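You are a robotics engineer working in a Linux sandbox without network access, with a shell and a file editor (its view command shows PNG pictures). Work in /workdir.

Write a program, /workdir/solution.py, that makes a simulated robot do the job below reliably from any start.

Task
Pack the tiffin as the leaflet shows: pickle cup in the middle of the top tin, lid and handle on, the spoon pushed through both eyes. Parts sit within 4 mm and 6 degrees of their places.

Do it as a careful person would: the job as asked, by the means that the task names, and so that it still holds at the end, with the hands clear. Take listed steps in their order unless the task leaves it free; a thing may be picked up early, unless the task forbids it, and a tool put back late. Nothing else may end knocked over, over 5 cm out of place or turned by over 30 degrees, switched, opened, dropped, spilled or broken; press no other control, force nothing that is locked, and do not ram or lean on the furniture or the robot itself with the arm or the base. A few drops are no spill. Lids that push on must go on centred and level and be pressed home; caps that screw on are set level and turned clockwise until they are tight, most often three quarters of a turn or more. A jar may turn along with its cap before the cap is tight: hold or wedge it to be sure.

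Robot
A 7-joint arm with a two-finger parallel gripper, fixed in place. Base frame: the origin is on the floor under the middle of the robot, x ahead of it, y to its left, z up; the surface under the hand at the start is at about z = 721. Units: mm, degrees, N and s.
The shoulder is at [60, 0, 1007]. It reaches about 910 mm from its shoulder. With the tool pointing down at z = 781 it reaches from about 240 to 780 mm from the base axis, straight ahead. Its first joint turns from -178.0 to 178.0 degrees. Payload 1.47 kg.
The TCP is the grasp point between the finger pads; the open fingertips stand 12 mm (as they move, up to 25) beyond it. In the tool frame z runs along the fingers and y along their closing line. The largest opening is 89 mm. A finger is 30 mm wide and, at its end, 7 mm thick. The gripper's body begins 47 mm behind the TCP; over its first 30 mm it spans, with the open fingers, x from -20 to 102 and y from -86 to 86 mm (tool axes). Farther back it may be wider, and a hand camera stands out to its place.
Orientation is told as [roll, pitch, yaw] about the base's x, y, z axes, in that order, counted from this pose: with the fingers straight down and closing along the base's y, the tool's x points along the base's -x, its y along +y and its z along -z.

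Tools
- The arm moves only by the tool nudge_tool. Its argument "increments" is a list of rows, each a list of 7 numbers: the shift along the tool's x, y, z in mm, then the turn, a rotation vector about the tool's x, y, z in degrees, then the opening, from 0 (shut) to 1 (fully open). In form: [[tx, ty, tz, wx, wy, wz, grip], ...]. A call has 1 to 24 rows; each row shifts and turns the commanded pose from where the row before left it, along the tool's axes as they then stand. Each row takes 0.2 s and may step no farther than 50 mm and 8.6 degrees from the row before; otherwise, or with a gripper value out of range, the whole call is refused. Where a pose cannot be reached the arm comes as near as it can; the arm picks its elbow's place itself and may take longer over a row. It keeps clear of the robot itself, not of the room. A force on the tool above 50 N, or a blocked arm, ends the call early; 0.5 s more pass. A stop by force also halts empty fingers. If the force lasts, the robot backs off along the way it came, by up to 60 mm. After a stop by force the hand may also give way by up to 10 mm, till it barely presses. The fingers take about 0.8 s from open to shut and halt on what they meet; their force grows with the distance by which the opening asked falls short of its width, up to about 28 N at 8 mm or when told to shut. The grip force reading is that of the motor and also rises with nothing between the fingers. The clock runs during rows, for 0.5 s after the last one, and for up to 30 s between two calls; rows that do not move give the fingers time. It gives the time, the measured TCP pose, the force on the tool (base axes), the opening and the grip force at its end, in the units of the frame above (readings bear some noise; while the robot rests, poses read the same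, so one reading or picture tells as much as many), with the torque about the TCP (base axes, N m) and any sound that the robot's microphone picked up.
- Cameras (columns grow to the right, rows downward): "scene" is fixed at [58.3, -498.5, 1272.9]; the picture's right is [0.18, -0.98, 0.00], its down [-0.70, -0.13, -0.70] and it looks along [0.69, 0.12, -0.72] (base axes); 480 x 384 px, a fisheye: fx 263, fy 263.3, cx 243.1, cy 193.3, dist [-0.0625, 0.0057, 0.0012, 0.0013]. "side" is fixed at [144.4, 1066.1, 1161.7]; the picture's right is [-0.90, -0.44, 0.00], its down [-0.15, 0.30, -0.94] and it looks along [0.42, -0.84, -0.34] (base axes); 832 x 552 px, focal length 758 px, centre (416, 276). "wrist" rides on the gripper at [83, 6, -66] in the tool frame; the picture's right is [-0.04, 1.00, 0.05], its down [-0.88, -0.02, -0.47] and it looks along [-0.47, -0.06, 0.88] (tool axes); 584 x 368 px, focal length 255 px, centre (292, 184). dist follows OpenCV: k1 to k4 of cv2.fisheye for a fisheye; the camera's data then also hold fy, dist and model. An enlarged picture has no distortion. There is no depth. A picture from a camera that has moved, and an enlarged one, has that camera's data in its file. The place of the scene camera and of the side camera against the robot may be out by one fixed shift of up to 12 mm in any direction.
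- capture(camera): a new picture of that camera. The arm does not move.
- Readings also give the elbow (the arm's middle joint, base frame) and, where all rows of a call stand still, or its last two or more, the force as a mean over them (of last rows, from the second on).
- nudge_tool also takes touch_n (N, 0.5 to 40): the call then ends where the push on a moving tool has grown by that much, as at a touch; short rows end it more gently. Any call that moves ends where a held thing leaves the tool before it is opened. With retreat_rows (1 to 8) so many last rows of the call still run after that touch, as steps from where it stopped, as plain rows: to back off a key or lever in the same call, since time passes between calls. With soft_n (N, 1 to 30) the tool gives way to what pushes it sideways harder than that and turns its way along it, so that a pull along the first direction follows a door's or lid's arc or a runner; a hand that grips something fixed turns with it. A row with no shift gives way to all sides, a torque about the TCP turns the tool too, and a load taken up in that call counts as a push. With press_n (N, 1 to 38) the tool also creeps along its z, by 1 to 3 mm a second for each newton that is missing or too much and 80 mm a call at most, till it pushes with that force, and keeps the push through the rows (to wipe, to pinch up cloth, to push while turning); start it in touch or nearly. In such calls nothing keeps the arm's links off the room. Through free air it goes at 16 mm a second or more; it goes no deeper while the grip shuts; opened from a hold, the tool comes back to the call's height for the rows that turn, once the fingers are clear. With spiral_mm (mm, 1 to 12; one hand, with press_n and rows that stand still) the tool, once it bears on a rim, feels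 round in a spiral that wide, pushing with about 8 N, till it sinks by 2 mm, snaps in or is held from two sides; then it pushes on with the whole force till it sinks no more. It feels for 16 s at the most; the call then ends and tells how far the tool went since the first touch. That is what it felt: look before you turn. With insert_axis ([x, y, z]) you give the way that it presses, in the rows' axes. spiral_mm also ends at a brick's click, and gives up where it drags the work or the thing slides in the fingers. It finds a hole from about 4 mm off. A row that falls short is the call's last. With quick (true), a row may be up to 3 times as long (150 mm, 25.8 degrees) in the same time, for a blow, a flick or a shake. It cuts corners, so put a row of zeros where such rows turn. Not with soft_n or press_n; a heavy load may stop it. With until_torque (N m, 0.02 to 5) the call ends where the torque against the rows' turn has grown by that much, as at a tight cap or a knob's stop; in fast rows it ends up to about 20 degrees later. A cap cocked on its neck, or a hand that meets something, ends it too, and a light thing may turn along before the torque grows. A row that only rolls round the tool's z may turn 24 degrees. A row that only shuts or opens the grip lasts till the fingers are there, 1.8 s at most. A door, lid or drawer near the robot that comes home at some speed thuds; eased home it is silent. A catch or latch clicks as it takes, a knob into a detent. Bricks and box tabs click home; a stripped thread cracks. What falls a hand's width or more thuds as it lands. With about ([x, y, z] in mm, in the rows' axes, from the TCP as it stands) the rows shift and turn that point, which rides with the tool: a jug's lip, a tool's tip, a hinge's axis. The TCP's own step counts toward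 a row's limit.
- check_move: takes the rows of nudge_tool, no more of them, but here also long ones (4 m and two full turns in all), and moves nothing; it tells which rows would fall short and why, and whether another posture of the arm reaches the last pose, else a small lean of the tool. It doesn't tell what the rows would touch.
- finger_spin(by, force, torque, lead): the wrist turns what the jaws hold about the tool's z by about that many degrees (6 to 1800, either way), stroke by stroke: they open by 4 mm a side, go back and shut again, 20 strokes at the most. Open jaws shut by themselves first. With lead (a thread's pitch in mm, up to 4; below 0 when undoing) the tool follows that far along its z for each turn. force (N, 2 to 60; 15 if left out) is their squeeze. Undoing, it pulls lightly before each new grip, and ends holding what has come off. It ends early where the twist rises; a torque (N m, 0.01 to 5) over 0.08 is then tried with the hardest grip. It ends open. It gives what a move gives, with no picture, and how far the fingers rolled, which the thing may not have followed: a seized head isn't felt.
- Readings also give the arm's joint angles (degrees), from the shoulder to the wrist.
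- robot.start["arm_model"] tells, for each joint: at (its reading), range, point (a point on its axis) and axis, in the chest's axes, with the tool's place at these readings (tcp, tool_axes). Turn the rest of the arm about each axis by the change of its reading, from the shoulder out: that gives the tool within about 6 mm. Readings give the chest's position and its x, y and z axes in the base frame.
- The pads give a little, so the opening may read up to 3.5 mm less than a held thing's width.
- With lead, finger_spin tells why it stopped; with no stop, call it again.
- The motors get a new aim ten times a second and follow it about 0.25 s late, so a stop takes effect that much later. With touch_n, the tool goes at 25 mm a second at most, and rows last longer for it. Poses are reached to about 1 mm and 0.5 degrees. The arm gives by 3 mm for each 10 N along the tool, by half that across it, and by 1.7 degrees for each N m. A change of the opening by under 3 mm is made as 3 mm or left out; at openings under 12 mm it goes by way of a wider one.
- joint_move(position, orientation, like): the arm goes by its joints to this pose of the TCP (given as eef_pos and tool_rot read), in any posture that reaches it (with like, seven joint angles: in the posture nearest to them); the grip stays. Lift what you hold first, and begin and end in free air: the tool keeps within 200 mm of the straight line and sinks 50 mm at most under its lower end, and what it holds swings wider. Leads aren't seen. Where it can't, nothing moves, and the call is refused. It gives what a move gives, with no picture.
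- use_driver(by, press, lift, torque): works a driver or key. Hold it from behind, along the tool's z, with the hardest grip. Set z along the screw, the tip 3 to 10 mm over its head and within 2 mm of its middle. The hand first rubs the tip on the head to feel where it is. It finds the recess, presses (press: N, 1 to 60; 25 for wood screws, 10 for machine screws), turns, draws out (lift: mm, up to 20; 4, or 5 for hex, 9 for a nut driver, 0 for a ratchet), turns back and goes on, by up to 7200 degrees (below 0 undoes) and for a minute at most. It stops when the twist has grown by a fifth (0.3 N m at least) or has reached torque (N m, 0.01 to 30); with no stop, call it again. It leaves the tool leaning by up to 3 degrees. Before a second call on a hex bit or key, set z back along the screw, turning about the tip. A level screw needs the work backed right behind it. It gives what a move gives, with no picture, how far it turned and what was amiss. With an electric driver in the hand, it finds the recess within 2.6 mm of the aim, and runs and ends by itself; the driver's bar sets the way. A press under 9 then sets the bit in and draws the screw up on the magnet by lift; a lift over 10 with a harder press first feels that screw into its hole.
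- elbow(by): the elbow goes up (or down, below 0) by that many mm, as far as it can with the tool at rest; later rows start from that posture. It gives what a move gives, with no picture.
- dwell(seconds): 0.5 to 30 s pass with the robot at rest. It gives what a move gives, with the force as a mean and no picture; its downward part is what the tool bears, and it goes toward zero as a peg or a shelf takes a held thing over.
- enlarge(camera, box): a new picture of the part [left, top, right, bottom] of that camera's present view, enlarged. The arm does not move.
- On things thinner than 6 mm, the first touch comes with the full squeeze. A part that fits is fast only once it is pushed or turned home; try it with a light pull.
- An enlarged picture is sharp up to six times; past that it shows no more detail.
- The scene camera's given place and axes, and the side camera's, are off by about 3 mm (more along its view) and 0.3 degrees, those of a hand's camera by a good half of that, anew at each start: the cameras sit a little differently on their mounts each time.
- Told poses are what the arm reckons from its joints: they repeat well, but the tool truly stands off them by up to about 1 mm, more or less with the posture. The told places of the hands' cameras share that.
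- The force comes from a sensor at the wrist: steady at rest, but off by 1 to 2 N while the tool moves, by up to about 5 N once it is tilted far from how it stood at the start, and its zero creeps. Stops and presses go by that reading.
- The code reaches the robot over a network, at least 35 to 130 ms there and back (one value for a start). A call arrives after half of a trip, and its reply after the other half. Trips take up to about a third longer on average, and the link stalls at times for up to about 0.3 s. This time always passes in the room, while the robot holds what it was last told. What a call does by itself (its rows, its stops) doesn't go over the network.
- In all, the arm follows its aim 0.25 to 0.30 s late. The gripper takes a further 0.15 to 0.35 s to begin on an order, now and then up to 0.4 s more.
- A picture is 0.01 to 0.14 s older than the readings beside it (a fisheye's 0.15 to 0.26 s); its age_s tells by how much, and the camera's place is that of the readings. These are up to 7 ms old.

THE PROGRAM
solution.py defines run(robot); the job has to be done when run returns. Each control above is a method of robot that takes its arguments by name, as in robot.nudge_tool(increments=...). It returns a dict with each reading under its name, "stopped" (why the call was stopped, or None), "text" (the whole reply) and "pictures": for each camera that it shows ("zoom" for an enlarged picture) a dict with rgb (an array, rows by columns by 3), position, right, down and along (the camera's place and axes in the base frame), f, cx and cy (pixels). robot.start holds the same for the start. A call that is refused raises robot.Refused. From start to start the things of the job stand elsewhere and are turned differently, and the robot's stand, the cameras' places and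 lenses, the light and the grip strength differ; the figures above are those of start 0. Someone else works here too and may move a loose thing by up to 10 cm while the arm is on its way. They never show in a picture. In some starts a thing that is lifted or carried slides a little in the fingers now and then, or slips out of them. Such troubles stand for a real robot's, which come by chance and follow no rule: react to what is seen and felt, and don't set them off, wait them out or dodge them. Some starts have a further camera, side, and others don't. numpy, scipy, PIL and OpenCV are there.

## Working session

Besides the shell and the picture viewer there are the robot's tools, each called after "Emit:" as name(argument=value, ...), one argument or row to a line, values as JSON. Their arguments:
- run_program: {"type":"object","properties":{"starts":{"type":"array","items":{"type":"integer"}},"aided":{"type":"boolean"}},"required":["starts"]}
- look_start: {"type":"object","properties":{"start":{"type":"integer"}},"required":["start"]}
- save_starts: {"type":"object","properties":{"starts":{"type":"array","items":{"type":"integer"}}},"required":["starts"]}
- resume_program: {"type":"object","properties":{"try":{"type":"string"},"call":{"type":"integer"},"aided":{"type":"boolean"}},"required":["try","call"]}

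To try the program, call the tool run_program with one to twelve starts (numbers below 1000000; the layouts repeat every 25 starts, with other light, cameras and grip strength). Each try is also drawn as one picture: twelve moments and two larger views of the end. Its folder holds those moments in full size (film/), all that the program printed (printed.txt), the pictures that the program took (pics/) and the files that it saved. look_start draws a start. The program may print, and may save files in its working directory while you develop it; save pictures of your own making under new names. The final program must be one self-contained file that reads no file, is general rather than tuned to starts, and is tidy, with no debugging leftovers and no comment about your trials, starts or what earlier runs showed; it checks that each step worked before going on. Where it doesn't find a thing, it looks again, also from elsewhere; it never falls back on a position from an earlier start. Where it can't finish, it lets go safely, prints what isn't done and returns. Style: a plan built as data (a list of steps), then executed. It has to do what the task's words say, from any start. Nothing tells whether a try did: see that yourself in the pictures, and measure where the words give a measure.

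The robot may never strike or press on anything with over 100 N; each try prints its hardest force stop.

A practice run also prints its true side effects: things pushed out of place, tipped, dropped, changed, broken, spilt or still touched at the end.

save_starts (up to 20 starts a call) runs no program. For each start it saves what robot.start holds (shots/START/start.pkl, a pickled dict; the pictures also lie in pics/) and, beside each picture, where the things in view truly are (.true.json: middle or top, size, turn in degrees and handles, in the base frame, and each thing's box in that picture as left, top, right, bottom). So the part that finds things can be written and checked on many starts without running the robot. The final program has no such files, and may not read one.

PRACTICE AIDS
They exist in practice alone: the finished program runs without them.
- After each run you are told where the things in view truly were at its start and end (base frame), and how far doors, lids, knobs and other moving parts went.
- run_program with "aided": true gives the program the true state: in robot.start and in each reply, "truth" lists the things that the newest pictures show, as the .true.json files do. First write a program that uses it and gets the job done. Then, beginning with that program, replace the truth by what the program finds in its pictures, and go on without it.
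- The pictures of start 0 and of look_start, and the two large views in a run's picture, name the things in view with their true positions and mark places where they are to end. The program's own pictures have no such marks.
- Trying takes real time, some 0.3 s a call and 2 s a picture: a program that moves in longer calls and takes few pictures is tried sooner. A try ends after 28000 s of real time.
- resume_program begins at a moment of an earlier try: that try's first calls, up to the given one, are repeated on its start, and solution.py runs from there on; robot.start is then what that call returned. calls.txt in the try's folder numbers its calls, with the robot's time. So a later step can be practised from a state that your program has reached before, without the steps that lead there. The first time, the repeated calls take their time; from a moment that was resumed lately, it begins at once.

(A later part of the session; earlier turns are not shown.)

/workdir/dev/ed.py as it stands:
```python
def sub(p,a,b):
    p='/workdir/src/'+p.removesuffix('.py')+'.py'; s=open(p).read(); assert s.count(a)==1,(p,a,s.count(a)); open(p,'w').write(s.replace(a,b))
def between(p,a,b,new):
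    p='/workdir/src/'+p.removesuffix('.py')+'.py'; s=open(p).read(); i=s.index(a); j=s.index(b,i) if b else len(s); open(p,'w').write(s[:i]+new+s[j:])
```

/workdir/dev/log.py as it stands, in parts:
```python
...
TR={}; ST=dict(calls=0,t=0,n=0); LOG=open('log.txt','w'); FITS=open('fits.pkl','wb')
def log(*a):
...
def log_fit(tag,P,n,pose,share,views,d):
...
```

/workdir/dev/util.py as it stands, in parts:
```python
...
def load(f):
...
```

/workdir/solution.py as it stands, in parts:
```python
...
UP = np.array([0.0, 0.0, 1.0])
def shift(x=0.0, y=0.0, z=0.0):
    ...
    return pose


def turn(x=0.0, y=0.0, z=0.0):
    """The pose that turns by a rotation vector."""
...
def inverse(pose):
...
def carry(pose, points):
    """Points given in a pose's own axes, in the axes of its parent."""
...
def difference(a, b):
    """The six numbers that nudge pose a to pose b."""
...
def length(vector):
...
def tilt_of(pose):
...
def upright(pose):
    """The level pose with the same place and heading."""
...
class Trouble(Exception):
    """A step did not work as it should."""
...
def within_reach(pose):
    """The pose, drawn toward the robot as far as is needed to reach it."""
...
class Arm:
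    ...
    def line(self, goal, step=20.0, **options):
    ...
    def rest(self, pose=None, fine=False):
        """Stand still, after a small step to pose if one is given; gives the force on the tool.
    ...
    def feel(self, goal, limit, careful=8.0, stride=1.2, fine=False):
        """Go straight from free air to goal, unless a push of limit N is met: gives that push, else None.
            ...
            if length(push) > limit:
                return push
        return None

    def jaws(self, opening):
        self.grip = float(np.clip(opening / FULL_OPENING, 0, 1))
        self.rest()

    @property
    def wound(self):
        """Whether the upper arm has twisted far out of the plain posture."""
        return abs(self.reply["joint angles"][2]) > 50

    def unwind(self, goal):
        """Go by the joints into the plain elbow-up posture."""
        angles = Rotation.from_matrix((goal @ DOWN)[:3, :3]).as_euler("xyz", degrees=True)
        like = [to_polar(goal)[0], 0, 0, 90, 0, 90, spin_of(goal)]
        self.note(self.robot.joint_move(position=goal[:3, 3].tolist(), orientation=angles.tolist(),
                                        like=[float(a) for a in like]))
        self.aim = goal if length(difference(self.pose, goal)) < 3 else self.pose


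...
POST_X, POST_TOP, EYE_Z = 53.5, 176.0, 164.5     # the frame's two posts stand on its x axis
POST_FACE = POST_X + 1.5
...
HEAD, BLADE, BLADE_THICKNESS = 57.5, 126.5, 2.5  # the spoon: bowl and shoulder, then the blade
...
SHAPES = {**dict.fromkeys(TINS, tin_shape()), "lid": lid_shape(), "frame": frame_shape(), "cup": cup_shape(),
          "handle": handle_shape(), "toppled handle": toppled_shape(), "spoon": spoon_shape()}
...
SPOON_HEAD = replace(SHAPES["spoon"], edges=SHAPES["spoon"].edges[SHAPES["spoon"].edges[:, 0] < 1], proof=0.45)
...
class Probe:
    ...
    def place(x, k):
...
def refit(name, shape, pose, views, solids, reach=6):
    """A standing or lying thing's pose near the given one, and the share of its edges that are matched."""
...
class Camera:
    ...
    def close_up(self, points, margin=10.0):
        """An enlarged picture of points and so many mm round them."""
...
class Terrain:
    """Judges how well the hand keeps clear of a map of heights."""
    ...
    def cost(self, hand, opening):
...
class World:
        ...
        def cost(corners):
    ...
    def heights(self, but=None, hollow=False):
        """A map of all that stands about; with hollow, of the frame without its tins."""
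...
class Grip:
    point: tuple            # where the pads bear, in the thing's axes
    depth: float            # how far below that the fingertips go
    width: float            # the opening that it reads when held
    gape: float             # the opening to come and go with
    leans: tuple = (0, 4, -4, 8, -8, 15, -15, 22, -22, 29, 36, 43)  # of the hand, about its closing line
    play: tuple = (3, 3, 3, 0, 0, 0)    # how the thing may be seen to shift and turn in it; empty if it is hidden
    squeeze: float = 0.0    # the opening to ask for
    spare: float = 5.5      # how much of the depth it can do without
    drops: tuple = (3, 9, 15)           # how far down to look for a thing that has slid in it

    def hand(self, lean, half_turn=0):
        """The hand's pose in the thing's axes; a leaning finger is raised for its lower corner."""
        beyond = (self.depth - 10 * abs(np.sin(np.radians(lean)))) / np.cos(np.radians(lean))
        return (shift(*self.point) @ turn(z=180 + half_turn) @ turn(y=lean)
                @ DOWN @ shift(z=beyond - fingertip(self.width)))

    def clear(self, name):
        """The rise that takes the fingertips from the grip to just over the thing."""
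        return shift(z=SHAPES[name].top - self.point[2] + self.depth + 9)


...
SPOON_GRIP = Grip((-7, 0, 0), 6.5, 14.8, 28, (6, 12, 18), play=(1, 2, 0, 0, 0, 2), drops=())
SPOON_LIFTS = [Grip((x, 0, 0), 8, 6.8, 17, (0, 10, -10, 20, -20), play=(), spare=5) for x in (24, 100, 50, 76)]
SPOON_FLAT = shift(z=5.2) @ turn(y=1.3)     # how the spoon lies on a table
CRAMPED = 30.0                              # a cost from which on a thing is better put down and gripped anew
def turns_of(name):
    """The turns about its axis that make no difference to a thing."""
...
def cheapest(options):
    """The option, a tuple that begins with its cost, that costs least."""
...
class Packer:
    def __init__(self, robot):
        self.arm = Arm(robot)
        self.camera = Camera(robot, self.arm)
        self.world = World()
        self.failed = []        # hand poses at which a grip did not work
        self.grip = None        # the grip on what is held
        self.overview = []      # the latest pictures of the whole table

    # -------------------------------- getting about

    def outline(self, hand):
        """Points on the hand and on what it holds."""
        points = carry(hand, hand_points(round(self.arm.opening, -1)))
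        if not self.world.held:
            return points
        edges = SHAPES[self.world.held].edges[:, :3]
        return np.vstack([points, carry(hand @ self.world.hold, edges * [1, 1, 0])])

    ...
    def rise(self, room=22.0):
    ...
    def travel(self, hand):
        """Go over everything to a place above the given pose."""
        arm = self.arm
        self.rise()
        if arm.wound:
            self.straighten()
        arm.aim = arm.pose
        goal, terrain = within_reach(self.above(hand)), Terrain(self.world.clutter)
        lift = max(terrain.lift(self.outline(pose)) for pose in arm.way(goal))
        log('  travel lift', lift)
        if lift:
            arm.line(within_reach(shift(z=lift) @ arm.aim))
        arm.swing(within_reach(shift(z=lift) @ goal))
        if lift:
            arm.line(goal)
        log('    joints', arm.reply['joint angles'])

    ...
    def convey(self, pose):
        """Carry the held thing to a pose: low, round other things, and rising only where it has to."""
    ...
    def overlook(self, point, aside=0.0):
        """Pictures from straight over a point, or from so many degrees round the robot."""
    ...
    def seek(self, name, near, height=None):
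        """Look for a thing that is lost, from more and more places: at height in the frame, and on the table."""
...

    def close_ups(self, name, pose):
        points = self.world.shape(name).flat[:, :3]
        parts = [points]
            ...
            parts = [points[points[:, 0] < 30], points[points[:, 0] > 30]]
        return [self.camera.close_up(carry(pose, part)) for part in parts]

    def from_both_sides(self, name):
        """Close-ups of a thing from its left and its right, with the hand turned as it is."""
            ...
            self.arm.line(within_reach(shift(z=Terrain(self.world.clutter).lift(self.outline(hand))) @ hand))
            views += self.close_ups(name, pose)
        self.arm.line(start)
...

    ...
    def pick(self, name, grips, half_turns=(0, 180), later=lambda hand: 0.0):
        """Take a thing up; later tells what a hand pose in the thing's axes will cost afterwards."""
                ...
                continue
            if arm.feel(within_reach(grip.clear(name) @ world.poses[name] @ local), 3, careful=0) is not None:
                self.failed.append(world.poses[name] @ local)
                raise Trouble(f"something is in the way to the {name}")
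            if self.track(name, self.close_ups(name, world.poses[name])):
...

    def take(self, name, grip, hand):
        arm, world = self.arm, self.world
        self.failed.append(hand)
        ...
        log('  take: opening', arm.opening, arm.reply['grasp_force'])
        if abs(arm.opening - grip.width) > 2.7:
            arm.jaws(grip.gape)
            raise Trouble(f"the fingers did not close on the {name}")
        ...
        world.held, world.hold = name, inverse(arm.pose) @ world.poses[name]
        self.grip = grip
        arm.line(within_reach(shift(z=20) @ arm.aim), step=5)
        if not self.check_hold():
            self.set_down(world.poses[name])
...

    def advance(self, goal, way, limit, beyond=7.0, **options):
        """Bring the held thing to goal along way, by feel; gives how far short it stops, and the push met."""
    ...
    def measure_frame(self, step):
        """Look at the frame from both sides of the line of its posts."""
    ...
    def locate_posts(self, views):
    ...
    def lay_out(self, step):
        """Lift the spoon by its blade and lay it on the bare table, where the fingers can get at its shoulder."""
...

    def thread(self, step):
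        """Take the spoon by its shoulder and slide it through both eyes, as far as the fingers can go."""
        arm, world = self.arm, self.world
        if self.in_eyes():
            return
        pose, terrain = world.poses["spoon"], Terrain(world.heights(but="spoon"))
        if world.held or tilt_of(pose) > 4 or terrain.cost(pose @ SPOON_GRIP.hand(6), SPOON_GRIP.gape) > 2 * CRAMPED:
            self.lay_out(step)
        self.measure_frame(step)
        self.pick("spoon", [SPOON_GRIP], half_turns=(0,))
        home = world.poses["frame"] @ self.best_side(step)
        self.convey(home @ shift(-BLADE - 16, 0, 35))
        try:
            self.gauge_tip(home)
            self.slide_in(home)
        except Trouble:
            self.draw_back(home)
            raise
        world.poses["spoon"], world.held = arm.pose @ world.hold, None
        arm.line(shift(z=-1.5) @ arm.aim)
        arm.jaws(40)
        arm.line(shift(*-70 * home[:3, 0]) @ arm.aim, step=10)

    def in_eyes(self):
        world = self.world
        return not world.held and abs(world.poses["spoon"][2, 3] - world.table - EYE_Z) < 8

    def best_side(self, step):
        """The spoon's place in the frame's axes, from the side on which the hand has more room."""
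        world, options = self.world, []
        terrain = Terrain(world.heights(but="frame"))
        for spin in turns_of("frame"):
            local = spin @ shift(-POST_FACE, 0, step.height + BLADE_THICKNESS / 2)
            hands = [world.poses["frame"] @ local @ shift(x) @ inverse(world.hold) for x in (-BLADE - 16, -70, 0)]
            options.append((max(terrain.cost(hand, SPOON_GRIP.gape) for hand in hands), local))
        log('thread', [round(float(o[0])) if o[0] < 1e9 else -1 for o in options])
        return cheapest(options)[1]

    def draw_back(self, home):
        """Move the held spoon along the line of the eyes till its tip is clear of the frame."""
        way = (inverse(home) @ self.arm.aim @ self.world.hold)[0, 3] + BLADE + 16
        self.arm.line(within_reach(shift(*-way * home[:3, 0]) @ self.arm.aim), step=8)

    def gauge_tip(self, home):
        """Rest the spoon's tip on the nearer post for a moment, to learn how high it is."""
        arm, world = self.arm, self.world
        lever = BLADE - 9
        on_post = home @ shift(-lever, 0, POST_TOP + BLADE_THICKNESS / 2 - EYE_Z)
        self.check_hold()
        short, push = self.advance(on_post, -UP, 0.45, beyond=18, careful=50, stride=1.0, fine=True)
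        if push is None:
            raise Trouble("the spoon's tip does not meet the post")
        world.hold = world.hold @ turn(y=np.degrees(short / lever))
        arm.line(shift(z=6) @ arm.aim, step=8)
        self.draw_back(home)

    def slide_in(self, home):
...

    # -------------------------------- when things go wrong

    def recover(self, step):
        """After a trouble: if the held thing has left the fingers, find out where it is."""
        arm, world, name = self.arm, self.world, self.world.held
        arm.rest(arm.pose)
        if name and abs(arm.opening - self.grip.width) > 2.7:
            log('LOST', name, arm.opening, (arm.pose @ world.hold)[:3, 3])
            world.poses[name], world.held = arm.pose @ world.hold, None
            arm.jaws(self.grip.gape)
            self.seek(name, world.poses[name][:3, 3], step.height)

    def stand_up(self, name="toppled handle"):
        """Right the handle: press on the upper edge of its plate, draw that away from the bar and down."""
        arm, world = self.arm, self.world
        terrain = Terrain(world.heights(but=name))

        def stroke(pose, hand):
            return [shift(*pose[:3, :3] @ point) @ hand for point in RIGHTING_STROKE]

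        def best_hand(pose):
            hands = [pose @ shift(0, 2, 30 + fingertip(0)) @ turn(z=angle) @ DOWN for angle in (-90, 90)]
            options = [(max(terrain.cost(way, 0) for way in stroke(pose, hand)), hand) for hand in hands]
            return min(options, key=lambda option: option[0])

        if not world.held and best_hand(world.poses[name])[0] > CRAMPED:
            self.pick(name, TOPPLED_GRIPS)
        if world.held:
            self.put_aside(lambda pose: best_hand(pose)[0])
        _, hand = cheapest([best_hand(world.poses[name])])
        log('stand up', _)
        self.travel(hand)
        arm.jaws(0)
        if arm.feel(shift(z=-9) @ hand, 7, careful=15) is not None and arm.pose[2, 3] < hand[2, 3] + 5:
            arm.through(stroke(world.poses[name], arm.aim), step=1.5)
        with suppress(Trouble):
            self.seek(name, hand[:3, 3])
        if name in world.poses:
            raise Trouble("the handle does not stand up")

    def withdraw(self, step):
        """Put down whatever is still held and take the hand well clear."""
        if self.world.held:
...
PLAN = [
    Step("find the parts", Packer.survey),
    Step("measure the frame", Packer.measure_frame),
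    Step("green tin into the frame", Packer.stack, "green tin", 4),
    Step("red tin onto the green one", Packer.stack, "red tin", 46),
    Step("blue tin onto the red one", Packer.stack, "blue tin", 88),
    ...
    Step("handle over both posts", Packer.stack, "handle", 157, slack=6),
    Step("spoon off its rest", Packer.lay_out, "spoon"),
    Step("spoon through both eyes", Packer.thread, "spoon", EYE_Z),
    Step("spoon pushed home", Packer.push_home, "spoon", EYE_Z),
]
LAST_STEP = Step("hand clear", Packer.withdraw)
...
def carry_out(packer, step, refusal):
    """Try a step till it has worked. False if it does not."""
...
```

```bash
cd /workdir/dev && cat > e1.py <<'E'
from ed import *
between('g_spoon','    def thread(','    def best_side','''    def thread(self, step):
        """Take the spoon by its shoulder and slide it through both eyes, as far as the fingers can go."""
        world = self.world
        pose, terrain = world.poses["spoon"], Terrain(world.heights(but="spoon"))
        if not world.held and pose[2, 3] > world.table + 50:
            if tilt_of(pose) < 5:
                return self.confirm_spoon()
            self.draw_out()
        if world.held or tilt_of(pose) > 4 or terrain.cost(pose @ SPOON_GRIP.hand(6), SPOON_GRIP.gape) > 2 * CRAMPED:
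            self.lay_out(step)
        self.measure_frame(step)
        self.pick("spoon", [SPOON_GRIP], half_turns=(0,))
        self.slide_in(self.best_side())
        self.confirm_spoon()

    def eyes(self):
        """The spoon's two possible places, as it lies in the eyes."""
        lie = shift(-POST_FACE, 0, EYE_Z - 1)
        return [self.world.poses["frame"] @ spin @ lie for spin in turns_of("frame")]

    def way_to_go(self):
        """How far the spoon is from the nearer of its places, and that place."""
        return cheapest([(length((eye - self.world.poses["spoon"])[:3, 3]), eye) for eye in self.eyes()])

''')
between('g_spoon','    def best_side','    def draw_back','''    def best_side(self):
        """The held spoon's goal, in the middle of the eyes and on the side where the hand has more room."""
        world, options = self.world, []
        terrain = Terrain(world.heights(but="frame"))
        for eye in self.eyes():
            home = eye @ shift(z=1 + BLADE_THICKNESS / 2)
            hands = [home @ shift(x) @ inverse(world.hold) for x in (-BLADE - 16, -70, 0)]
            options.append((max(terrain.cost(hand, SPOON_GRIP.gape) for hand in hands), home))
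        log('thread', [round(float(o[0])) if o[0] < 1e9 else -1 for o in options])
        return cheapest(options)[1]

    def slide_in(self, home):
        arm, world = self.arm, self.world
        self.convey(home @ shift(-BLADE - 16, 0, 35))
        try:
            self.gauge_tip(home)
            for x, careful in ((-BLADE + 12, 30), (-26, 2), (-11, 30)):
                short, push = self.advance(home @ shift(x), home[:3, 0], 0.9, 0, careful=careful, stride=1.5, fine=True)
                if push is not None and short > 2:
                    raise Trouble("the spoon catches on its way through the eyes")
        except Trouble:
            if self.holding:
                self.draw_back(home)
            raise
        world.poses["spoon"], world.held = upright(arm.pose @ world.hold), None
        arm.line(shift(z=-1.5) @ arm.aim)
        arm.jaws(40)
        arm.line(shift(*-70 * home[:3, 0]) @ arm.aim, step=10)

''')
between('g_spoon','        self.draw_back(home)\n\n    def slide_in','    # -------------------------------- when things','''        self.draw_back(home)

    def push_home(self, step):
        """Push the spoon by its bowl till its shoulder is seen to lie against the post."""
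        arm, world = self.arm, self.world
        self.thread(step)
        for _ in range(4):
            spoon = upright(world.poses["spoon"])
            gap = difference(spoon, self.way_to_go()[1])[0]
            if gap < 1.8:
                return
            hand = spoon @ shift(-HEAD - 8, 0, -2) @ SPOON_GRIP.hand(6)
            behind = shift(*-9 * spoon[:3, 0]) @ hand
            self.travel(behind)
            arm.jaws(0)
            if arm.feel(behind, 1.8, careful=12, stride=2) is not None:
                raise Trouble("the fingers do not get down behind the spoon")
            push = arm.feel(shift(*(gap + 2) * spoon[:3, 0]) @ hand, 1.0, careful=200, fine=True)
            moved = max(0.0, (arm.pose - hand)[:3, 3] @ spoon[:3, 0])
            log('  push', push, moved, gap)
            world.poses["spoon"] = spoon @ shift(min(gap, moved))
            arm.line(behind, step=10)
            self.confirm_spoon()
        raise Trouble("the spoon does not go home")

    def confirm_spoon(self):
        """See that the spoon lies in the line of the eyes, with its tip in the farther one."""
        world = self.world
        self.rise()
        self.locate_posts(self.from_both_sides("frame"))
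        views = self.from_both_sides("spoon")
        pose, share = refit("spoon", SPOON_HEAD, world.poses["spoon"], views, world.solids(self.arm.pose, "spoon"))
        off = difference(self.way_to_go()[1], pose)
        log_fit('confirm', self, "spoon", pose, share, views, off)
        if share < SPOON_HEAD.proof or abs(off[1:]).max() > 5:
            self.find_spoon()
            raise Trouble("the spoon does not lie in both eyes")
        world.poses["spoon"] = pose

''')
between('g_spoon','    def recover','    def stand_up','''    def recover(self, step):
        """After a trouble: if the held thing has left the fingers, find out where it is."""
        arm, world, name = self.arm, self.world, self.world.held
        arm.rest(arm.pose)
        if name and not self.holding:
            log('LOST', name, arm.opening, (arm.pose @ world.hold)[:3, 3])
            world.poses[name], world.held = upright(arm.pose @ world.hold), None
            arm.jaws(self.grip.gape)
            if name == "spoon":
                self.find_spoon()
            else:
                self.seek(name, world.poses[name][:3, 3], step.height)

    def find_spoon(self):
        """Look for the spoon in the nearer eye, where it may hang at any depth and droop; then on the table."""
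        world, last = self.world, self.world.poses["spoon"]
        gap, eye = self.way_to_go()
        if gap < BLADE + 5:
            self.travel(last @ SPOON_GRIP.hand(6))
            views = self.from_both_sides("spoon", margin=35)
            solids = world.solids(self.arm.pose, "spoon")
            guesses = [eye @ turn(y=-droop) @ shift(-gap - more) for droop in range(0, 56, 5) for more in (0, 8, 16, 24)]
            pose, share = max((refit("spoon", SPOON_HEAD, guess, views, solids) for guess in guesses),
                              key=lambda result: result[1])
            log_fit('  HANGS', self, "spoon", pose, share, views, difference(eye, pose))
            if share > SHAPES["spoon"].proof:
                world.poses["spoon"] = pose
                return
        self.seek("spoon", last[:3, 3])

    def draw_out(self):
        """Take the spoon that hangs in one eye and draw it out along its length."""
        spoon = self.world.poses["spoon"]
        hand = spoon @ HANGING_GRIP.hand(-tilt_of(spoon) / 2)
        self.travel(hand)
        self.arm.jaws(HANGING_GRIP.gape)
        try:
            self.take("spoon", HANGING_GRIP, hand, (self.way_to_go()[0] - BLADE - 20) * spoon[:3, 0])
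        except Trouble:
            if not self.world.held:
                self.find_spoon()
            raise

''')
sub('f_skills','    def take(self, name, grip, hand):\n','''    def take(self, name, grip, hand, away=20 * UP):
        """Go down to the pose hand, grip, and move the thing a little away."""
''')
sub('f_skills','arm.line(within_reach(shift(z=20) @ arm.aim), step=5)','arm.line(within_reach(shift(*away) @ arm.aim), step=5)')
sub('f_skills','SPOON_LIFTS =','HANGING_GRIP = Grip((-9, 0, 0), 9, 14.8, 32, play=())\nSPOON_LIFTS =')
sub('f_skills','29, 36, 43)  #','29, 36, 43, 50, 57)  #')
sub('f_skills','''    # -------------------------------- getting about
''','''    @property
    def holding(self):
        """Whether the fingers stand as wide as they should on the thing that they took."""
        return abs(self.arm.opening - self.grip.width) < 2.7

    # -------------------------------- getting about
''')
sub('f_skills','''        if abs(arm.opening - grip.width) > 2.7:
''','''        self.grip = grip
        if not self.holding:
''')
sub('f_skills','''@ world.poses[name]
        self.grip = grip
''','''@ world.poses[name]
''')
sub('h_plan','Packer.thread, "spoon", EYE_Z)','Packer.thread)')
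sub('h_plan','Packer.push_home, "spoon", EYE_Z)','Packer.push_home)')
sub('h_plan','Packer.lay_out, "spoon")','Packer.lay_out)')
E
python3 e1.py && cat > restore.py <<'E'

def restore(robot,d,n):
    P=Packer(robot); ST['P']=P; d='/workdir/runs/'+d
    v,P.camera.correction,g=pickle.load(open(f'{d}/state{n}.pkl','rb')); vars(P.world).update(v); vars(P.world).update(np.load(d+'/maps.npz'))
    return P
def go(P,robot,k):
    for step in PLAN[k:]+[LAST_STEP]:
        print(step.text,carry_out(P,step,robot.Refused))
E
cat > r9.py <<'E'
def _run(robot):
    P=restore(robot,'036_start204',928); P.grip=SPOON_GRIP; P.arm.grip=0.0
    w=P.world; P.arm.rest(); log('x',w.held,P.arm.opening)
    P.recover(PLAN[9])
    P.overview=P.overlook([400,400,w.table],-14)+P.overlook([400,400,w.table],14)
    go(P,robot,9)
E
cd .. && cat src/*.py dev/log.py dev/restore.py dev/r9.py > solution.py
```

```text
(no output)
```

Emit:
resume_program(
  try="036_start204",
  call=927,
  aided=true,
)

```text
start 204: the program ran to its end; ended at 1252 s after 6 calls; force stops 0; side effects: none; picture: runs/037_start204/film.png
truly, at the start (base frame, mm): tiffin frame middle [552.0, 400.0, 813.0], turned -63.0 degrees; green tiffin tin middle [386.0, 635.0, 749.0], turned 135.0 degrees; red tiffin tin middle [458.0, 236.0, 749.0], turned 161.0 degrees; blue tiffin tin middle [530.0, 604.0, 749.0], turned -172.0 degrees; pickle cup middle [461.0, 375.0, 738.0], turned 99.0 degrees; tiffin lid middle [294.0, 291.0, 738.0], turned 62.0 degrees; tiffin handle middle [382.0, 427.0, 754.0], turned -90.0 degrees; locking spoon middle [311.0, 474.0, 730.0], turned -77.0 degrees; spoon rest middle [306.0, 466.0, 734.0], turned -113.0 degrees
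truly, at the end (base frame, mm): tiffin frame middle [552.0, 400.0, 813.0], turned -63.0 degrees; green tiffin tin middle [552.0, 401.0, 753.0], turned -138.0 degrees; red tiffin tin middle [552.0, 401.0, 795.0], turned -132.0 degrees; blue tiffin tin middle [552.0, 401.0, 837.0], turned 141.0 degrees; pickle cup middle [552.0, 401.0, 838.0], turned -60.0 degrees; tiffin lid middle [552.0, 401.0, 868.0], turned 110.0 degrees; tiffin handle middle [553.0, 397.0, 911.0], turned -63.0 degrees; locking spoon middle [571.0, 362.0, 890.0], turned -63.0 degrees; leaflet middle [781.0, 415.0, 857.0], turned -89.0 degrees; spoon rest middle [306.0, 466.0, 734.0], turned -113.0 degrees
CRASH
```

```bash
cd /workdir && d=$(ls -d runs/* | tail -1); grep -v -E "stride|joints|glance|search|lift 0|advance None|convey|opening" $d/log.txt | sed 's/  */ /g' | cut -c1-150 | head -40
```

```text
[2 1245s] x spoon 0.0
[3 1247s] LOST spoon 0.0 [586.82 331.88 890.77]
[6 1252s] CRASH Traceback (most recent call last):
 File "solution.py", line 1813, in run
 try: _run(Spy(robot))
 ~~~~^^^^^^^^^^^^
 File "solution.py", line 1828, in _run
 P.recover(PLAN[9])
 ~~~~~~~~~^^^^^^^^^
 File "solution.py", line 1643, in recover
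 self.find_spoon()
 ~~~~~~~~~~~~~~~^^
 File "solution.py", line 1653, in find_spoon
 views = self.from_both_sides("spoon", margin=35)
TypeError: Packer.from_both_sides() got an unexpected keyword argument 'margin'

[6 1252s] END cpu 0.11
```

```bash
cd /workdir/dev && cat > e1.py <<'E'
from ed import *
sub('f_skills','def close_ups(self, name, pose):','def close_ups(self, name, pose, margin=10.0):')
sub('f_skills','close_up(carry(pose, part)) for','close_up(carry(pose, part), margin) for')
sub('f_skills','def from_both_sides(self, name):','def from_both_sides(self, name, margin=10.0):')
sub('f_skills','views += self.close_ups(name, pose)','views += self.close_ups(name, pose, margin)')
E
python3 e1.py; cd .. && cat src/*.py dev/log.py dev/restore.py dev/r9.py > solution.py; cat > last <<'E'
#!/bin/sh
d=$(ls -d /workdir/runs/* | tail -1); grep -v -E "stride|joints|glance|search|lift 0|advance None|convey|opening|posts${2:+|$2}" $d/log.txt | sed 's/  */ /g' | cut -c1-140 | head -${1:-30}
E
chmod +x last
```

```text
(no output)
```

Emit:
resume_program(
  try="036_start204",
  call=927,
  aided=true,
)

```text
start 204: the program ran to its end; ended at 1860 s after 593 calls; force stops 0; side effects: none; picture: runs/038_start204/film.png
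truly, at the start (base frame, mm): tiffin frame middle [552.0, 400.0, 813.0], turned -63.0 degrees; green tiffin tin middle [386.0, 635.0, 749.0], turned 135.0 degrees; red tiffin tin middle [458.0, 236.0, 749.0], turned 161.0 degrees; blue tiffin tin middle [530.0, 604.0, 749.0], turned -172.0 degrees; pickle cup middle [461.0, 375.0, 738.0], turned 99.0 degrees; tiffin lid middle [294.0, 291.0, 738.0], turned 62.0 degrees; tiffin handle middle [382.0, 427.0, 754.0], turned -90.0 degrees; locking spoon middle [311.0, 474.0, 730.0], turned -77.0 degrees; spoon rest middle [306.0, 466.0, 734.0], turned -113.0 degrees
truly, at the end (base frame, mm): tiffin frame middle [545.0, 497.0, 783.0], turned -80.0 degrees; green tiffin tin middle [551.0, 441.0, 779.0], turned -171.0 degrees; red tiffin tin middle [546.0, 486.0, 781.0], turned -171.0 degrees; blue tiffin tin middle [542.0, 538.0, 783.0], turned -175.0 degrees; tiffin lid middle [536.0, 569.0, 784.0], turned 33.0 degrees; tiffin handle middle [525.0, 616.0, 774.0], turned 101.0 degrees; locking spoon middle [407.0, 378.0, 726.0], turned -91.0 degrees
spoon through both eyes, attempt 1: the frame is not to be seen
spoon through both eyes, attempt 2: the frame is not to be seen
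spoon through both eyes, attempt 3: the frame is not to be seen
spoon through both eyes, attempt 4: the frame is not to be seen
spoon through both eyes, attempt 5: the frame is not to be seen
spoon through both eyes, attempt 6: the frame is not to be seen
spoon through both eyes, attempt 7: the frame is not to be seen
spoon through both eyes, attempt 8: the frame is not to be seen
spoon through both eyes False
spoon pushed home, attempt 1: the frame is not to be seen
spoon pushed home, attempt 2: the frame is not to be seen
spoon pushed home, attempt 3: the frame is not to be seen
spoon pushed home, attempt 4: the frame is not to be seen
spoon pushed home, attempt 5: the frame is not to be seen
spoon pushed home, attempt 6: the frame is not to be seen
spoon pushed home, attempt 7: the frame is not to be seen
spoon pushed home, attempt 8: the frame is not to be seen
spoon pushed home False
hand clear True
```

```bash
cd /workdir && ./last 30
```

```text
[2 1246s] x spoon 14.8
[14 1257s] STEP spoon through both eyes
[15 1259s] put aside spoon 22.15 [406.25 348.75 729.85] 1
[19 1270s] hold2 spoon 0.5 [ 4.68 -0.32 -0. -0. -0. 0.61] err [-0. 8.1 45. ] 1.2 tilt 31 f01.jpg
[36 1296s] advance [-0.07 -0.67 1.92] [ 0.39 -0.22 3.08]
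[50 1312s] track frame 0.07 [ 7.3 -3.99 -0.02 0. 0. 3.46] err [ 7.5 -88.6 29.8] 20.4 tilt 87 f02.jpg
[70 1333s] TROUBLE the frame is not to be seen
[70 1333s] STEP spoon through both eyes
[81 1348s] track frame 0.07 [ 6.96 -4.32 -0.04 0. 0. 3.23] err [ 7.9 -88.7 29.7] 20.2 tilt 87 f03.jpg
[101 1368s] TROUBLE the frame is not to be seen
[101 1368s] STEP spoon through both eyes
[112 1384s] track frame 0.07 [ 6.76 -3.87 0. 0. 0. 3.34] err [ 7.6 -89.1 29.8] 20.3 tilt 87 f04.jpg
[132 1404s] TROUBLE the frame is not to be seen
[132 1404s] STEP spoon through both eyes
[143 1419s] track frame 0.07 [ 6.92 -3.6 -0.09 0. 0. 3.17] err [ 7.3 -89.1 29.7] 20.1 tilt 87 f05.jpg
[163 1439s] TROUBLE the frame is not to be seen
[163 1439s] STEP spoon through both eyes
[174 1454s] track frame 0.08 [ 7.08 -3.62 0.01 0. 0. 3.19] err [ 7.2 -88.9 29.8] 20.1 tilt 87 f06.jpg
[194 1473s] TROUBLE the frame is not to be seen
[194 1473s] STEP spoon through both eyes
[205 1488s] track frame 0.08 [ 7.1 -3.54 -0.08 0. 0. 3.1 ] err [ 7.1 -89. 29.7] 20.0 tilt 87 f07.jpg
[225 1508s] TROUBLE the frame is not to be seen
[225 1508s] STEP spoon through both eyes
[236 1523s] track frame 0.08 [ 6.94 -3.95 0.02 0. 0. 3.23] err [ 7.6 -88.9 29.8] 20.2 tilt 87 f08.jpg
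[251 1534s] SOUGHT frame [565.63 63.36 724.65] err [ 20.6 -433.6 29.7] 68.7 tilt 87
[261 1549s] track frame 0.03 [-3.54 1.22 0.03 0. 0. -3.69] err [ 23.9 -435.5 29.7] 65.0 tilt 87 f09.jpg
[281 1564s] TROUBLE the frame is not to be seen
[281 1564s] STEP spoon through both eyes
[292 1577s] track frame 0.04 [-0.69 3.37 0.22 0. 0. -3.78] err [ 20.6 -437.1 29.9] 64.9 tilt 87 f10.jpg
[312 1592s] TROUBLE the frame is not to be seen
```

```bash
cd /workdir/dev && cat > e1.py <<'E'
from ed import *
between('g_spoon','        try:\n            self.gauge_tip','        world.poses["spoon"], world.held =','''        self.gauge_tip(home)
        for x, careful in ((-BLADE + 12, 30), (-26, 2), (-11, 30)):
            short, push = self.advance(home @ shift(x), home[:3, 0], 0.9, 0, careful=careful, stride=1.5, fine=True)
            if push is not None and short > 2:
                raise Trouble("the spoon catches on its way through the eyes")
''')
between('g_spoon','    def draw_back','    def gauge_tip','''    def draw_back(self):
        """Move the held spoon along its length till its tip is clear of the frame."""
        spoon = self.arm.aim @ self.world.hold
        way = max(0.0, BLADE + 16 - self.way_to_go(spoon)[0])
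        self.arm.line(within_reach(shift(*-way * spoon[:3, 0]) @ self.arm.aim), step=6)

''')
sub('g_spoon','self.draw_back(home)','self.draw_back()')
between('g_spoon','    def way_to_go','    def best_side','''    def way_to_go(self, spoon):
        """How far a pose of the spoon is from the nearer of its places, and that place."""
        return cheapest([(length((eye - spoon)[:3, 3]), eye) for eye in self.eyes()])

''')
sub('g_spoon','difference(spoon, self.way_to_go()[1])','difference(spoon, self.way_to_go(spoon)[1])')
sub('g_spoon','difference(self.way_to_go()[1], pose)','difference(self.way_to_go(pose)[1], pose)')
sub('g_spoon','gap, eye = self.way_to_go()','gap, eye = self.way_to_go(last)')
sub('g_spoon','''        if name and not self.holding:
''','''        if name == "spoon" and self.holding:
            self.draw_back()
        if name and not self.holding:
''')
between('g_spoon','        try:\n            self.take("spoon", HANG','    def stand_up','''        try:
            self.take("spoon", HANGING_GRIP, hand, lift=0)
        except Trouble:
            self.find_spoon()
            raise
        self.draw_back()

''')
sub('f_skills','away=20 * UP):','lift=20):')
sub('f_skills','grip, and move the thing a little away.','grip the thing and lift it a little.')
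sub('f_skills','shift(*away) @ arm.aim','shift(z=lift) @ arm.aim')
E
python3 e1.py; cd .. && cat src/*.py dev/log.py dev/restore.py dev/r9.py > solution.py
```

```text
(no output)
```

Emit:
resume_program(
  try="036_start204",
  call=928,
  aided=true,
)

```text
start 204: the program ran to its end; ended at 1579 s after 252 calls; force stops 0; side effects: none; picture: runs/039_start204/film.png
truly, at the start (base frame, mm): tiffin frame middle [552.0, 400.0, 813.0], turned -63.0 degrees; green tiffin tin middle [386.0, 635.0, 749.0], turned 135.0 degrees; red tiffin tin middle [458.0, 236.0, 749.0], turned 161.0 degrees; blue tiffin tin middle [530.0, 604.0, 749.0], turned -172.0 degrees; pickle cup middle [461.0, 375.0, 738.0], turned 99.0 degrees; tiffin lid middle [294.0, 291.0, 738.0], turned 62.0 degrees; tiffin handle middle [382.0, 427.0, 754.0], turned -90.0 degrees; locking spoon middle [311.0, 474.0, 730.0], turned -77.0 degrees; spoon rest middle [306.0, 466.0, 734.0], turned -113.0 degrees
truly, at the end (base frame, mm): tiffin frame middle [552.0, 400.0, 813.0], turned -63.0 degrees; green tiffin tin middle [552.0, 401.0, 753.0], turned -138.0 degrees; red tiffin tin middle [552.0, 401.0, 795.0], turned -132.0 degrees; blue tiffin tin middle [552.0, 401.0, 837.0], turned 141.0 degrees; tiffin lid middle [552.0, 401.0, 868.0], turned 110.0 degrees; tiffin handle middle [552.0, 398.0, 911.0], turned -63.0 degrees; locking spoon middle [561.0, 382.0, 885.0], turned -64.0 degrees; leaflet middle [781.0, 415.0, 857.0], turned -89.0 degrees
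spoon through both eyes, attempt 1: stopped in row 2: the held thing left the tool; the commanded pose is now the measured one
spoon through both eyes True
spoon pushed home True
hand clear True
```

```bash
cd /workdir && ./last 24; sed -n 926,929p runs/036_start204/calls.txt | cut -c1-120
```

```text
[2 1250s] x spoon 14.8
[15 1260s] STEP spoon through both eyes
[17 1263s] put aside spoon 21.11 [406.25 348.75 729.85] 3
[21 1273s] hold2 spoon 0.93 [ 1.49 0.11 0. -0. 0. -0.05] err [0.1 1.5 9.2] -0.3 tilt 6 f01.jpg
[39 1300s] TROUBLE stopped in row 2: the held thing left the tool; the commanded pose is now the measured one
[39 1300s] STEP spoon through both eyes
[40 1301s] LOST spoon 0.0 [406.25 348.78 729.91]
[42 1308s] UNWIND [-23.0, 1.4, 67.2, 113.6, 0.7, 63.6, -45.9]
[54 1317s] SOUGHT spoon [379.54 348.76 729.97] err [1.1 1.1 2. ] -0.1 tilt 1
[64 1329s] track frame 0.87 [ 0.07 0.07 -0.06 0. 0. -0.04] err [ 0.1 0.1 -0.3] -0.1 tilt 0 f02.jpg
[64 1329s] pick spoon cost 1.79 (-7, 0, 0) [ 46.88 466.1 749.77 -37.05 2.78 -3.78] 374.49
[77 1339s] track spoon 0.99 [-0.37 0.18 -0.44 0.13 -0.43 0.08] err [0.9 0.7 1.5] 0.0 tilt 1 f03.jpg
[83 1354s] track spoon 1.0 [-0.24 0.19 0. 0. -0. -0.02] err [0.7 0.5 1.5] -0.0 tilt 1 f04.jpg
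[93 1368s] take: short by 1.52
[97 1371s] hold2 spoon 0.99 [-0.4 -0.12 -0. -0. -0. 0.25] err [-0. -0.9 1.1] 0.2 tilt 1 f05.jpg
[97 1371s] thread [3, -1]
[101 1382s] hold2 spoon 0.88 [-0. -0.37 -0. -0. 0. -0.03] err [ 0.8 -0.4 0.4] -0.1 tilt 0 f06.jpg
[125 1417s] advance [ 0.66 0.16 -0.17] [ 0.07 -0.05 0.29]
[185 1497s] confirm spoon 0.84 [-12.14 -0.3 0.03 0.58 -0.69 -0.37] err [ 0.3 -0. 0.6] -0.4 tilt 0 f07.jpg
[185 1497s] STEP spoon pushed home
[202 1512s] confirm spoon 0.85 [-11.81 -0.48 0.49 0.83 -0.72 -0.1 ] err [0.3 0.4 0.9] -0.3 tilt 0 f08.jpg
[232 1558s] push [-2.42 -1.53 -0. ] 12.72 11.81
[250 1576s] confirm spoon 0.88 [ 0.44 -0.02 0.17 0.32 0.11 -0.69] err [0.7 0.3 0.8] 0.1 tilt 0 f09.jpg
[250 1576s] STEP hand clear
926 1242.5 s nudge_tool
927 1243.8 s nudge_tool
928 1247.8 s nudge_tool
929 1249.2 s nudge_tool
```

```bash
cd /workdir && cat > dev/r9.py <<'E'
def _run(robot):
    P=restore(robot,'036_start204',928); P.grip=SPOON_GRIP; P.arm.grip=0.0
    w=P.world; arm=P.arm; arm.rest()
    home=P.way_to_go(arm.pose@w.hold)[1]@shift(z=2.25)
    for gap in (21,45,75,100,116):
        P.advance(home@shift(-gap),home[:3,0]*(1 if gap>21 else -1),1.5,0,careful=2,fine=True)
        arm.jaws(28)
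        P.recover(PLAN[9]); log('gap',gap,TR['locking spoon']['centre'],TR['locking spoon']['tilt'],TR['locking spoon']['yaw'])
        if w.poses['spoon'][2,3]<w.table+50: break
        P.draw_out()
        P.convey(home @ shift(-BLADE - 16, 0, 35)); P.gauge_tip(home)
E
cat src/*.py dev/log.py dev/restore.py dev/r9.py > solution.py
```

```text
(no output)
```

Emit:
resume_program(
  try="036_start204",
  call=928,
  aided=true,
)

```text
start 204: the program ran to its end; ended at 1377 s after 88 calls; force stops 0; side effects: none; picture: runs/040_start204/film.png
truly, at the start (base frame, mm): tiffin frame middle [552.0, 400.0, 813.0], turned -63.0 degrees; green tiffin tin middle [386.0, 635.0, 749.0], turned 135.0 degrees; red tiffin tin middle [458.0, 236.0, 749.0], turned 161.0 degrees; blue tiffin tin middle [530.0, 604.0, 749.0], turned -172.0 degrees; pickle cup middle [461.0, 375.0, 738.0], turned 99.0 degrees; tiffin lid middle [294.0, 291.0, 738.0], turned 62.0 degrees; tiffin handle middle [382.0, 427.0, 754.0], turned -90.0 degrees; locking spoon middle [311.0, 474.0, 730.0], turned -77.0 degrees; spoon rest middle [306.0, 466.0, 734.0], turned -113.0 degrees
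truly, at the end (base frame, mm): tiffin frame middle [552.0, 400.0, 813.0], turned -63.0 degrees; green tiffin tin middle [552.0, 401.0, 753.0], turned -138.0 degrees; red tiffin tin middle [552.0, 401.0, 795.0], turned -132.0 degrees; blue tiffin tin middle [552.0, 401.0, 837.0], turned 141.0 degrees; tiffin lid middle [552.0, 401.0, 868.0], turned 110.0 degrees; tiffin handle middle [552.0, 399.0, 911.0], turned -63.0 degrees; locking spoon middle [619.0, 269.0, 726.0], turned -62.0 degrees; leaflet middle [781.0, 415.0, 857.0], turned -89.0 degrees; spoon rest middle [306.0, 466.0, 734.0], turned -113.0 degrees
```

```bash
cd /workdir && ./last 40
```

```text
[10 1266s] LOST spoon 28.1 [585.75 333.79 890.5 ]
[20 1276s] HANGS spoon 0.91 [-19.87 -0.25 -0.77 0.76 -2.7 0.2 ] err [ 0.6 -0.7 0.1] 0.1 tilt 2 f01.jpg
[20 1276s] gap 21 [570.0, 365.0, 886.0] 2 -63.0
[32 1298s] take: short by 0.09
[60 1344s] advance [0.58 0.42 0.06] [-0.37 0.11 0.6 ]
[66 1353s] advance [-2.69 -0.7 0.37] [ 37.34 -72.75 -0.51]
[67 1355s] SOUND heard: thud
[68 1356s] LOST spoon 27.5 [634.26 239.51 890.1 ]
[78 1367s] HANGS spoon 0.47 [-117.74 6.2 -117.67 1.02 -12.07 3.08] err [-10.3 4.8 42.6] 2.0 tilt 1 f02.jpg
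[88 1377s] SOUGHT spoon [635.59 238.84 728.32] err [0.4 0.3 0.3] -0.4 tilt 1
[88 1377s] gap 45 [619.0, 269.0, 726.0] 1 -62.0
[88 1377s] END cpu 9.6
```

```bash
cd /workdir && sed -i 's/for gap in (21,45,75,100,116)/for gap in (26,50,80,105,116)/; s/1 if gap>21/1 if gap>26/; s/        P.draw_out()/        P.draw_out(); P.grip=SPOON_GRIP/' dev/r9.py && cat src/*.py dev/log.py dev/restore.py dev/r9.py > solution.py
```

```text
(no output)
```

Emit:
resume_program(
  try="036_start204",
  call=928,
  aided=true,
)

```text
start 204: the program ran to its end; ended at 1306 s after 42 calls; force stops 0; side effects: none; picture: runs/041_start204/film.png
truly, at the start (base frame, mm): tiffin frame middle [552.0, 400.0, 813.0], turned -63.0 degrees; green tiffin tin middle [386.0, 635.0, 749.0], turned 135.0 degrees; red tiffin tin middle [458.0, 236.0, 749.0], turned 161.0 degrees; blue tiffin tin middle [530.0, 604.0, 749.0], turned -172.0 degrees; pickle cup middle [461.0, 375.0, 738.0], turned 99.0 degrees; tiffin lid middle [294.0, 291.0, 738.0], turned 62.0 degrees; tiffin handle middle [382.0, 427.0, 754.0], turned -90.0 degrees; locking spoon middle [311.0, 474.0, 730.0], turned -77.0 degrees; spoon rest middle [306.0, 466.0, 734.0], turned -113.0 degrees
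truly, at the end (base frame, mm): tiffin frame middle [552.0, 400.0, 813.0], turned -63.0 degrees; green tiffin tin middle [552.0, 401.0, 753.0], turned -138.0 degrees; red tiffin tin middle [552.0, 401.0, 795.0], turned -132.0 degrees; blue tiffin tin middle [552.0, 401.0, 837.0], turned 141.0 degrees; tiffin lid middle [552.0, 401.0, 868.0], turned 110.0 degrees; tiffin handle middle [554.0, 396.0, 912.0], turned -63.0 degrees; locking spoon middle [598.0, 309.0, 832.0], turned -64.0 degrees
```

```bash
cd /workdir && ./last 40
```

```text
[10 1265s] LOST spoon 28.1 [588.85 327.59 890.1 ]
[20 1275s] HANGS spoon 0.28 [-41.15 -0.63 -35.5 0.06 -48.47 -1.88] err [-12.6 28.2 44.7] -1.6 tilt 48 f01.jpg
[35 1290s] UNWIND [6.0, 0.3, 53.9, 112.9, -0.5, 38.9, 0.3]
[42 1306s] SOUGHT spoon [600.93 318.16 759.67] err [ -8. 31.6 -48.4] -2.1 tilt 48
[42 1306s] gap 26 [598.0, 309.0, 832.0] 48 -64.0
[42 1306s] END cpu 19.64
```

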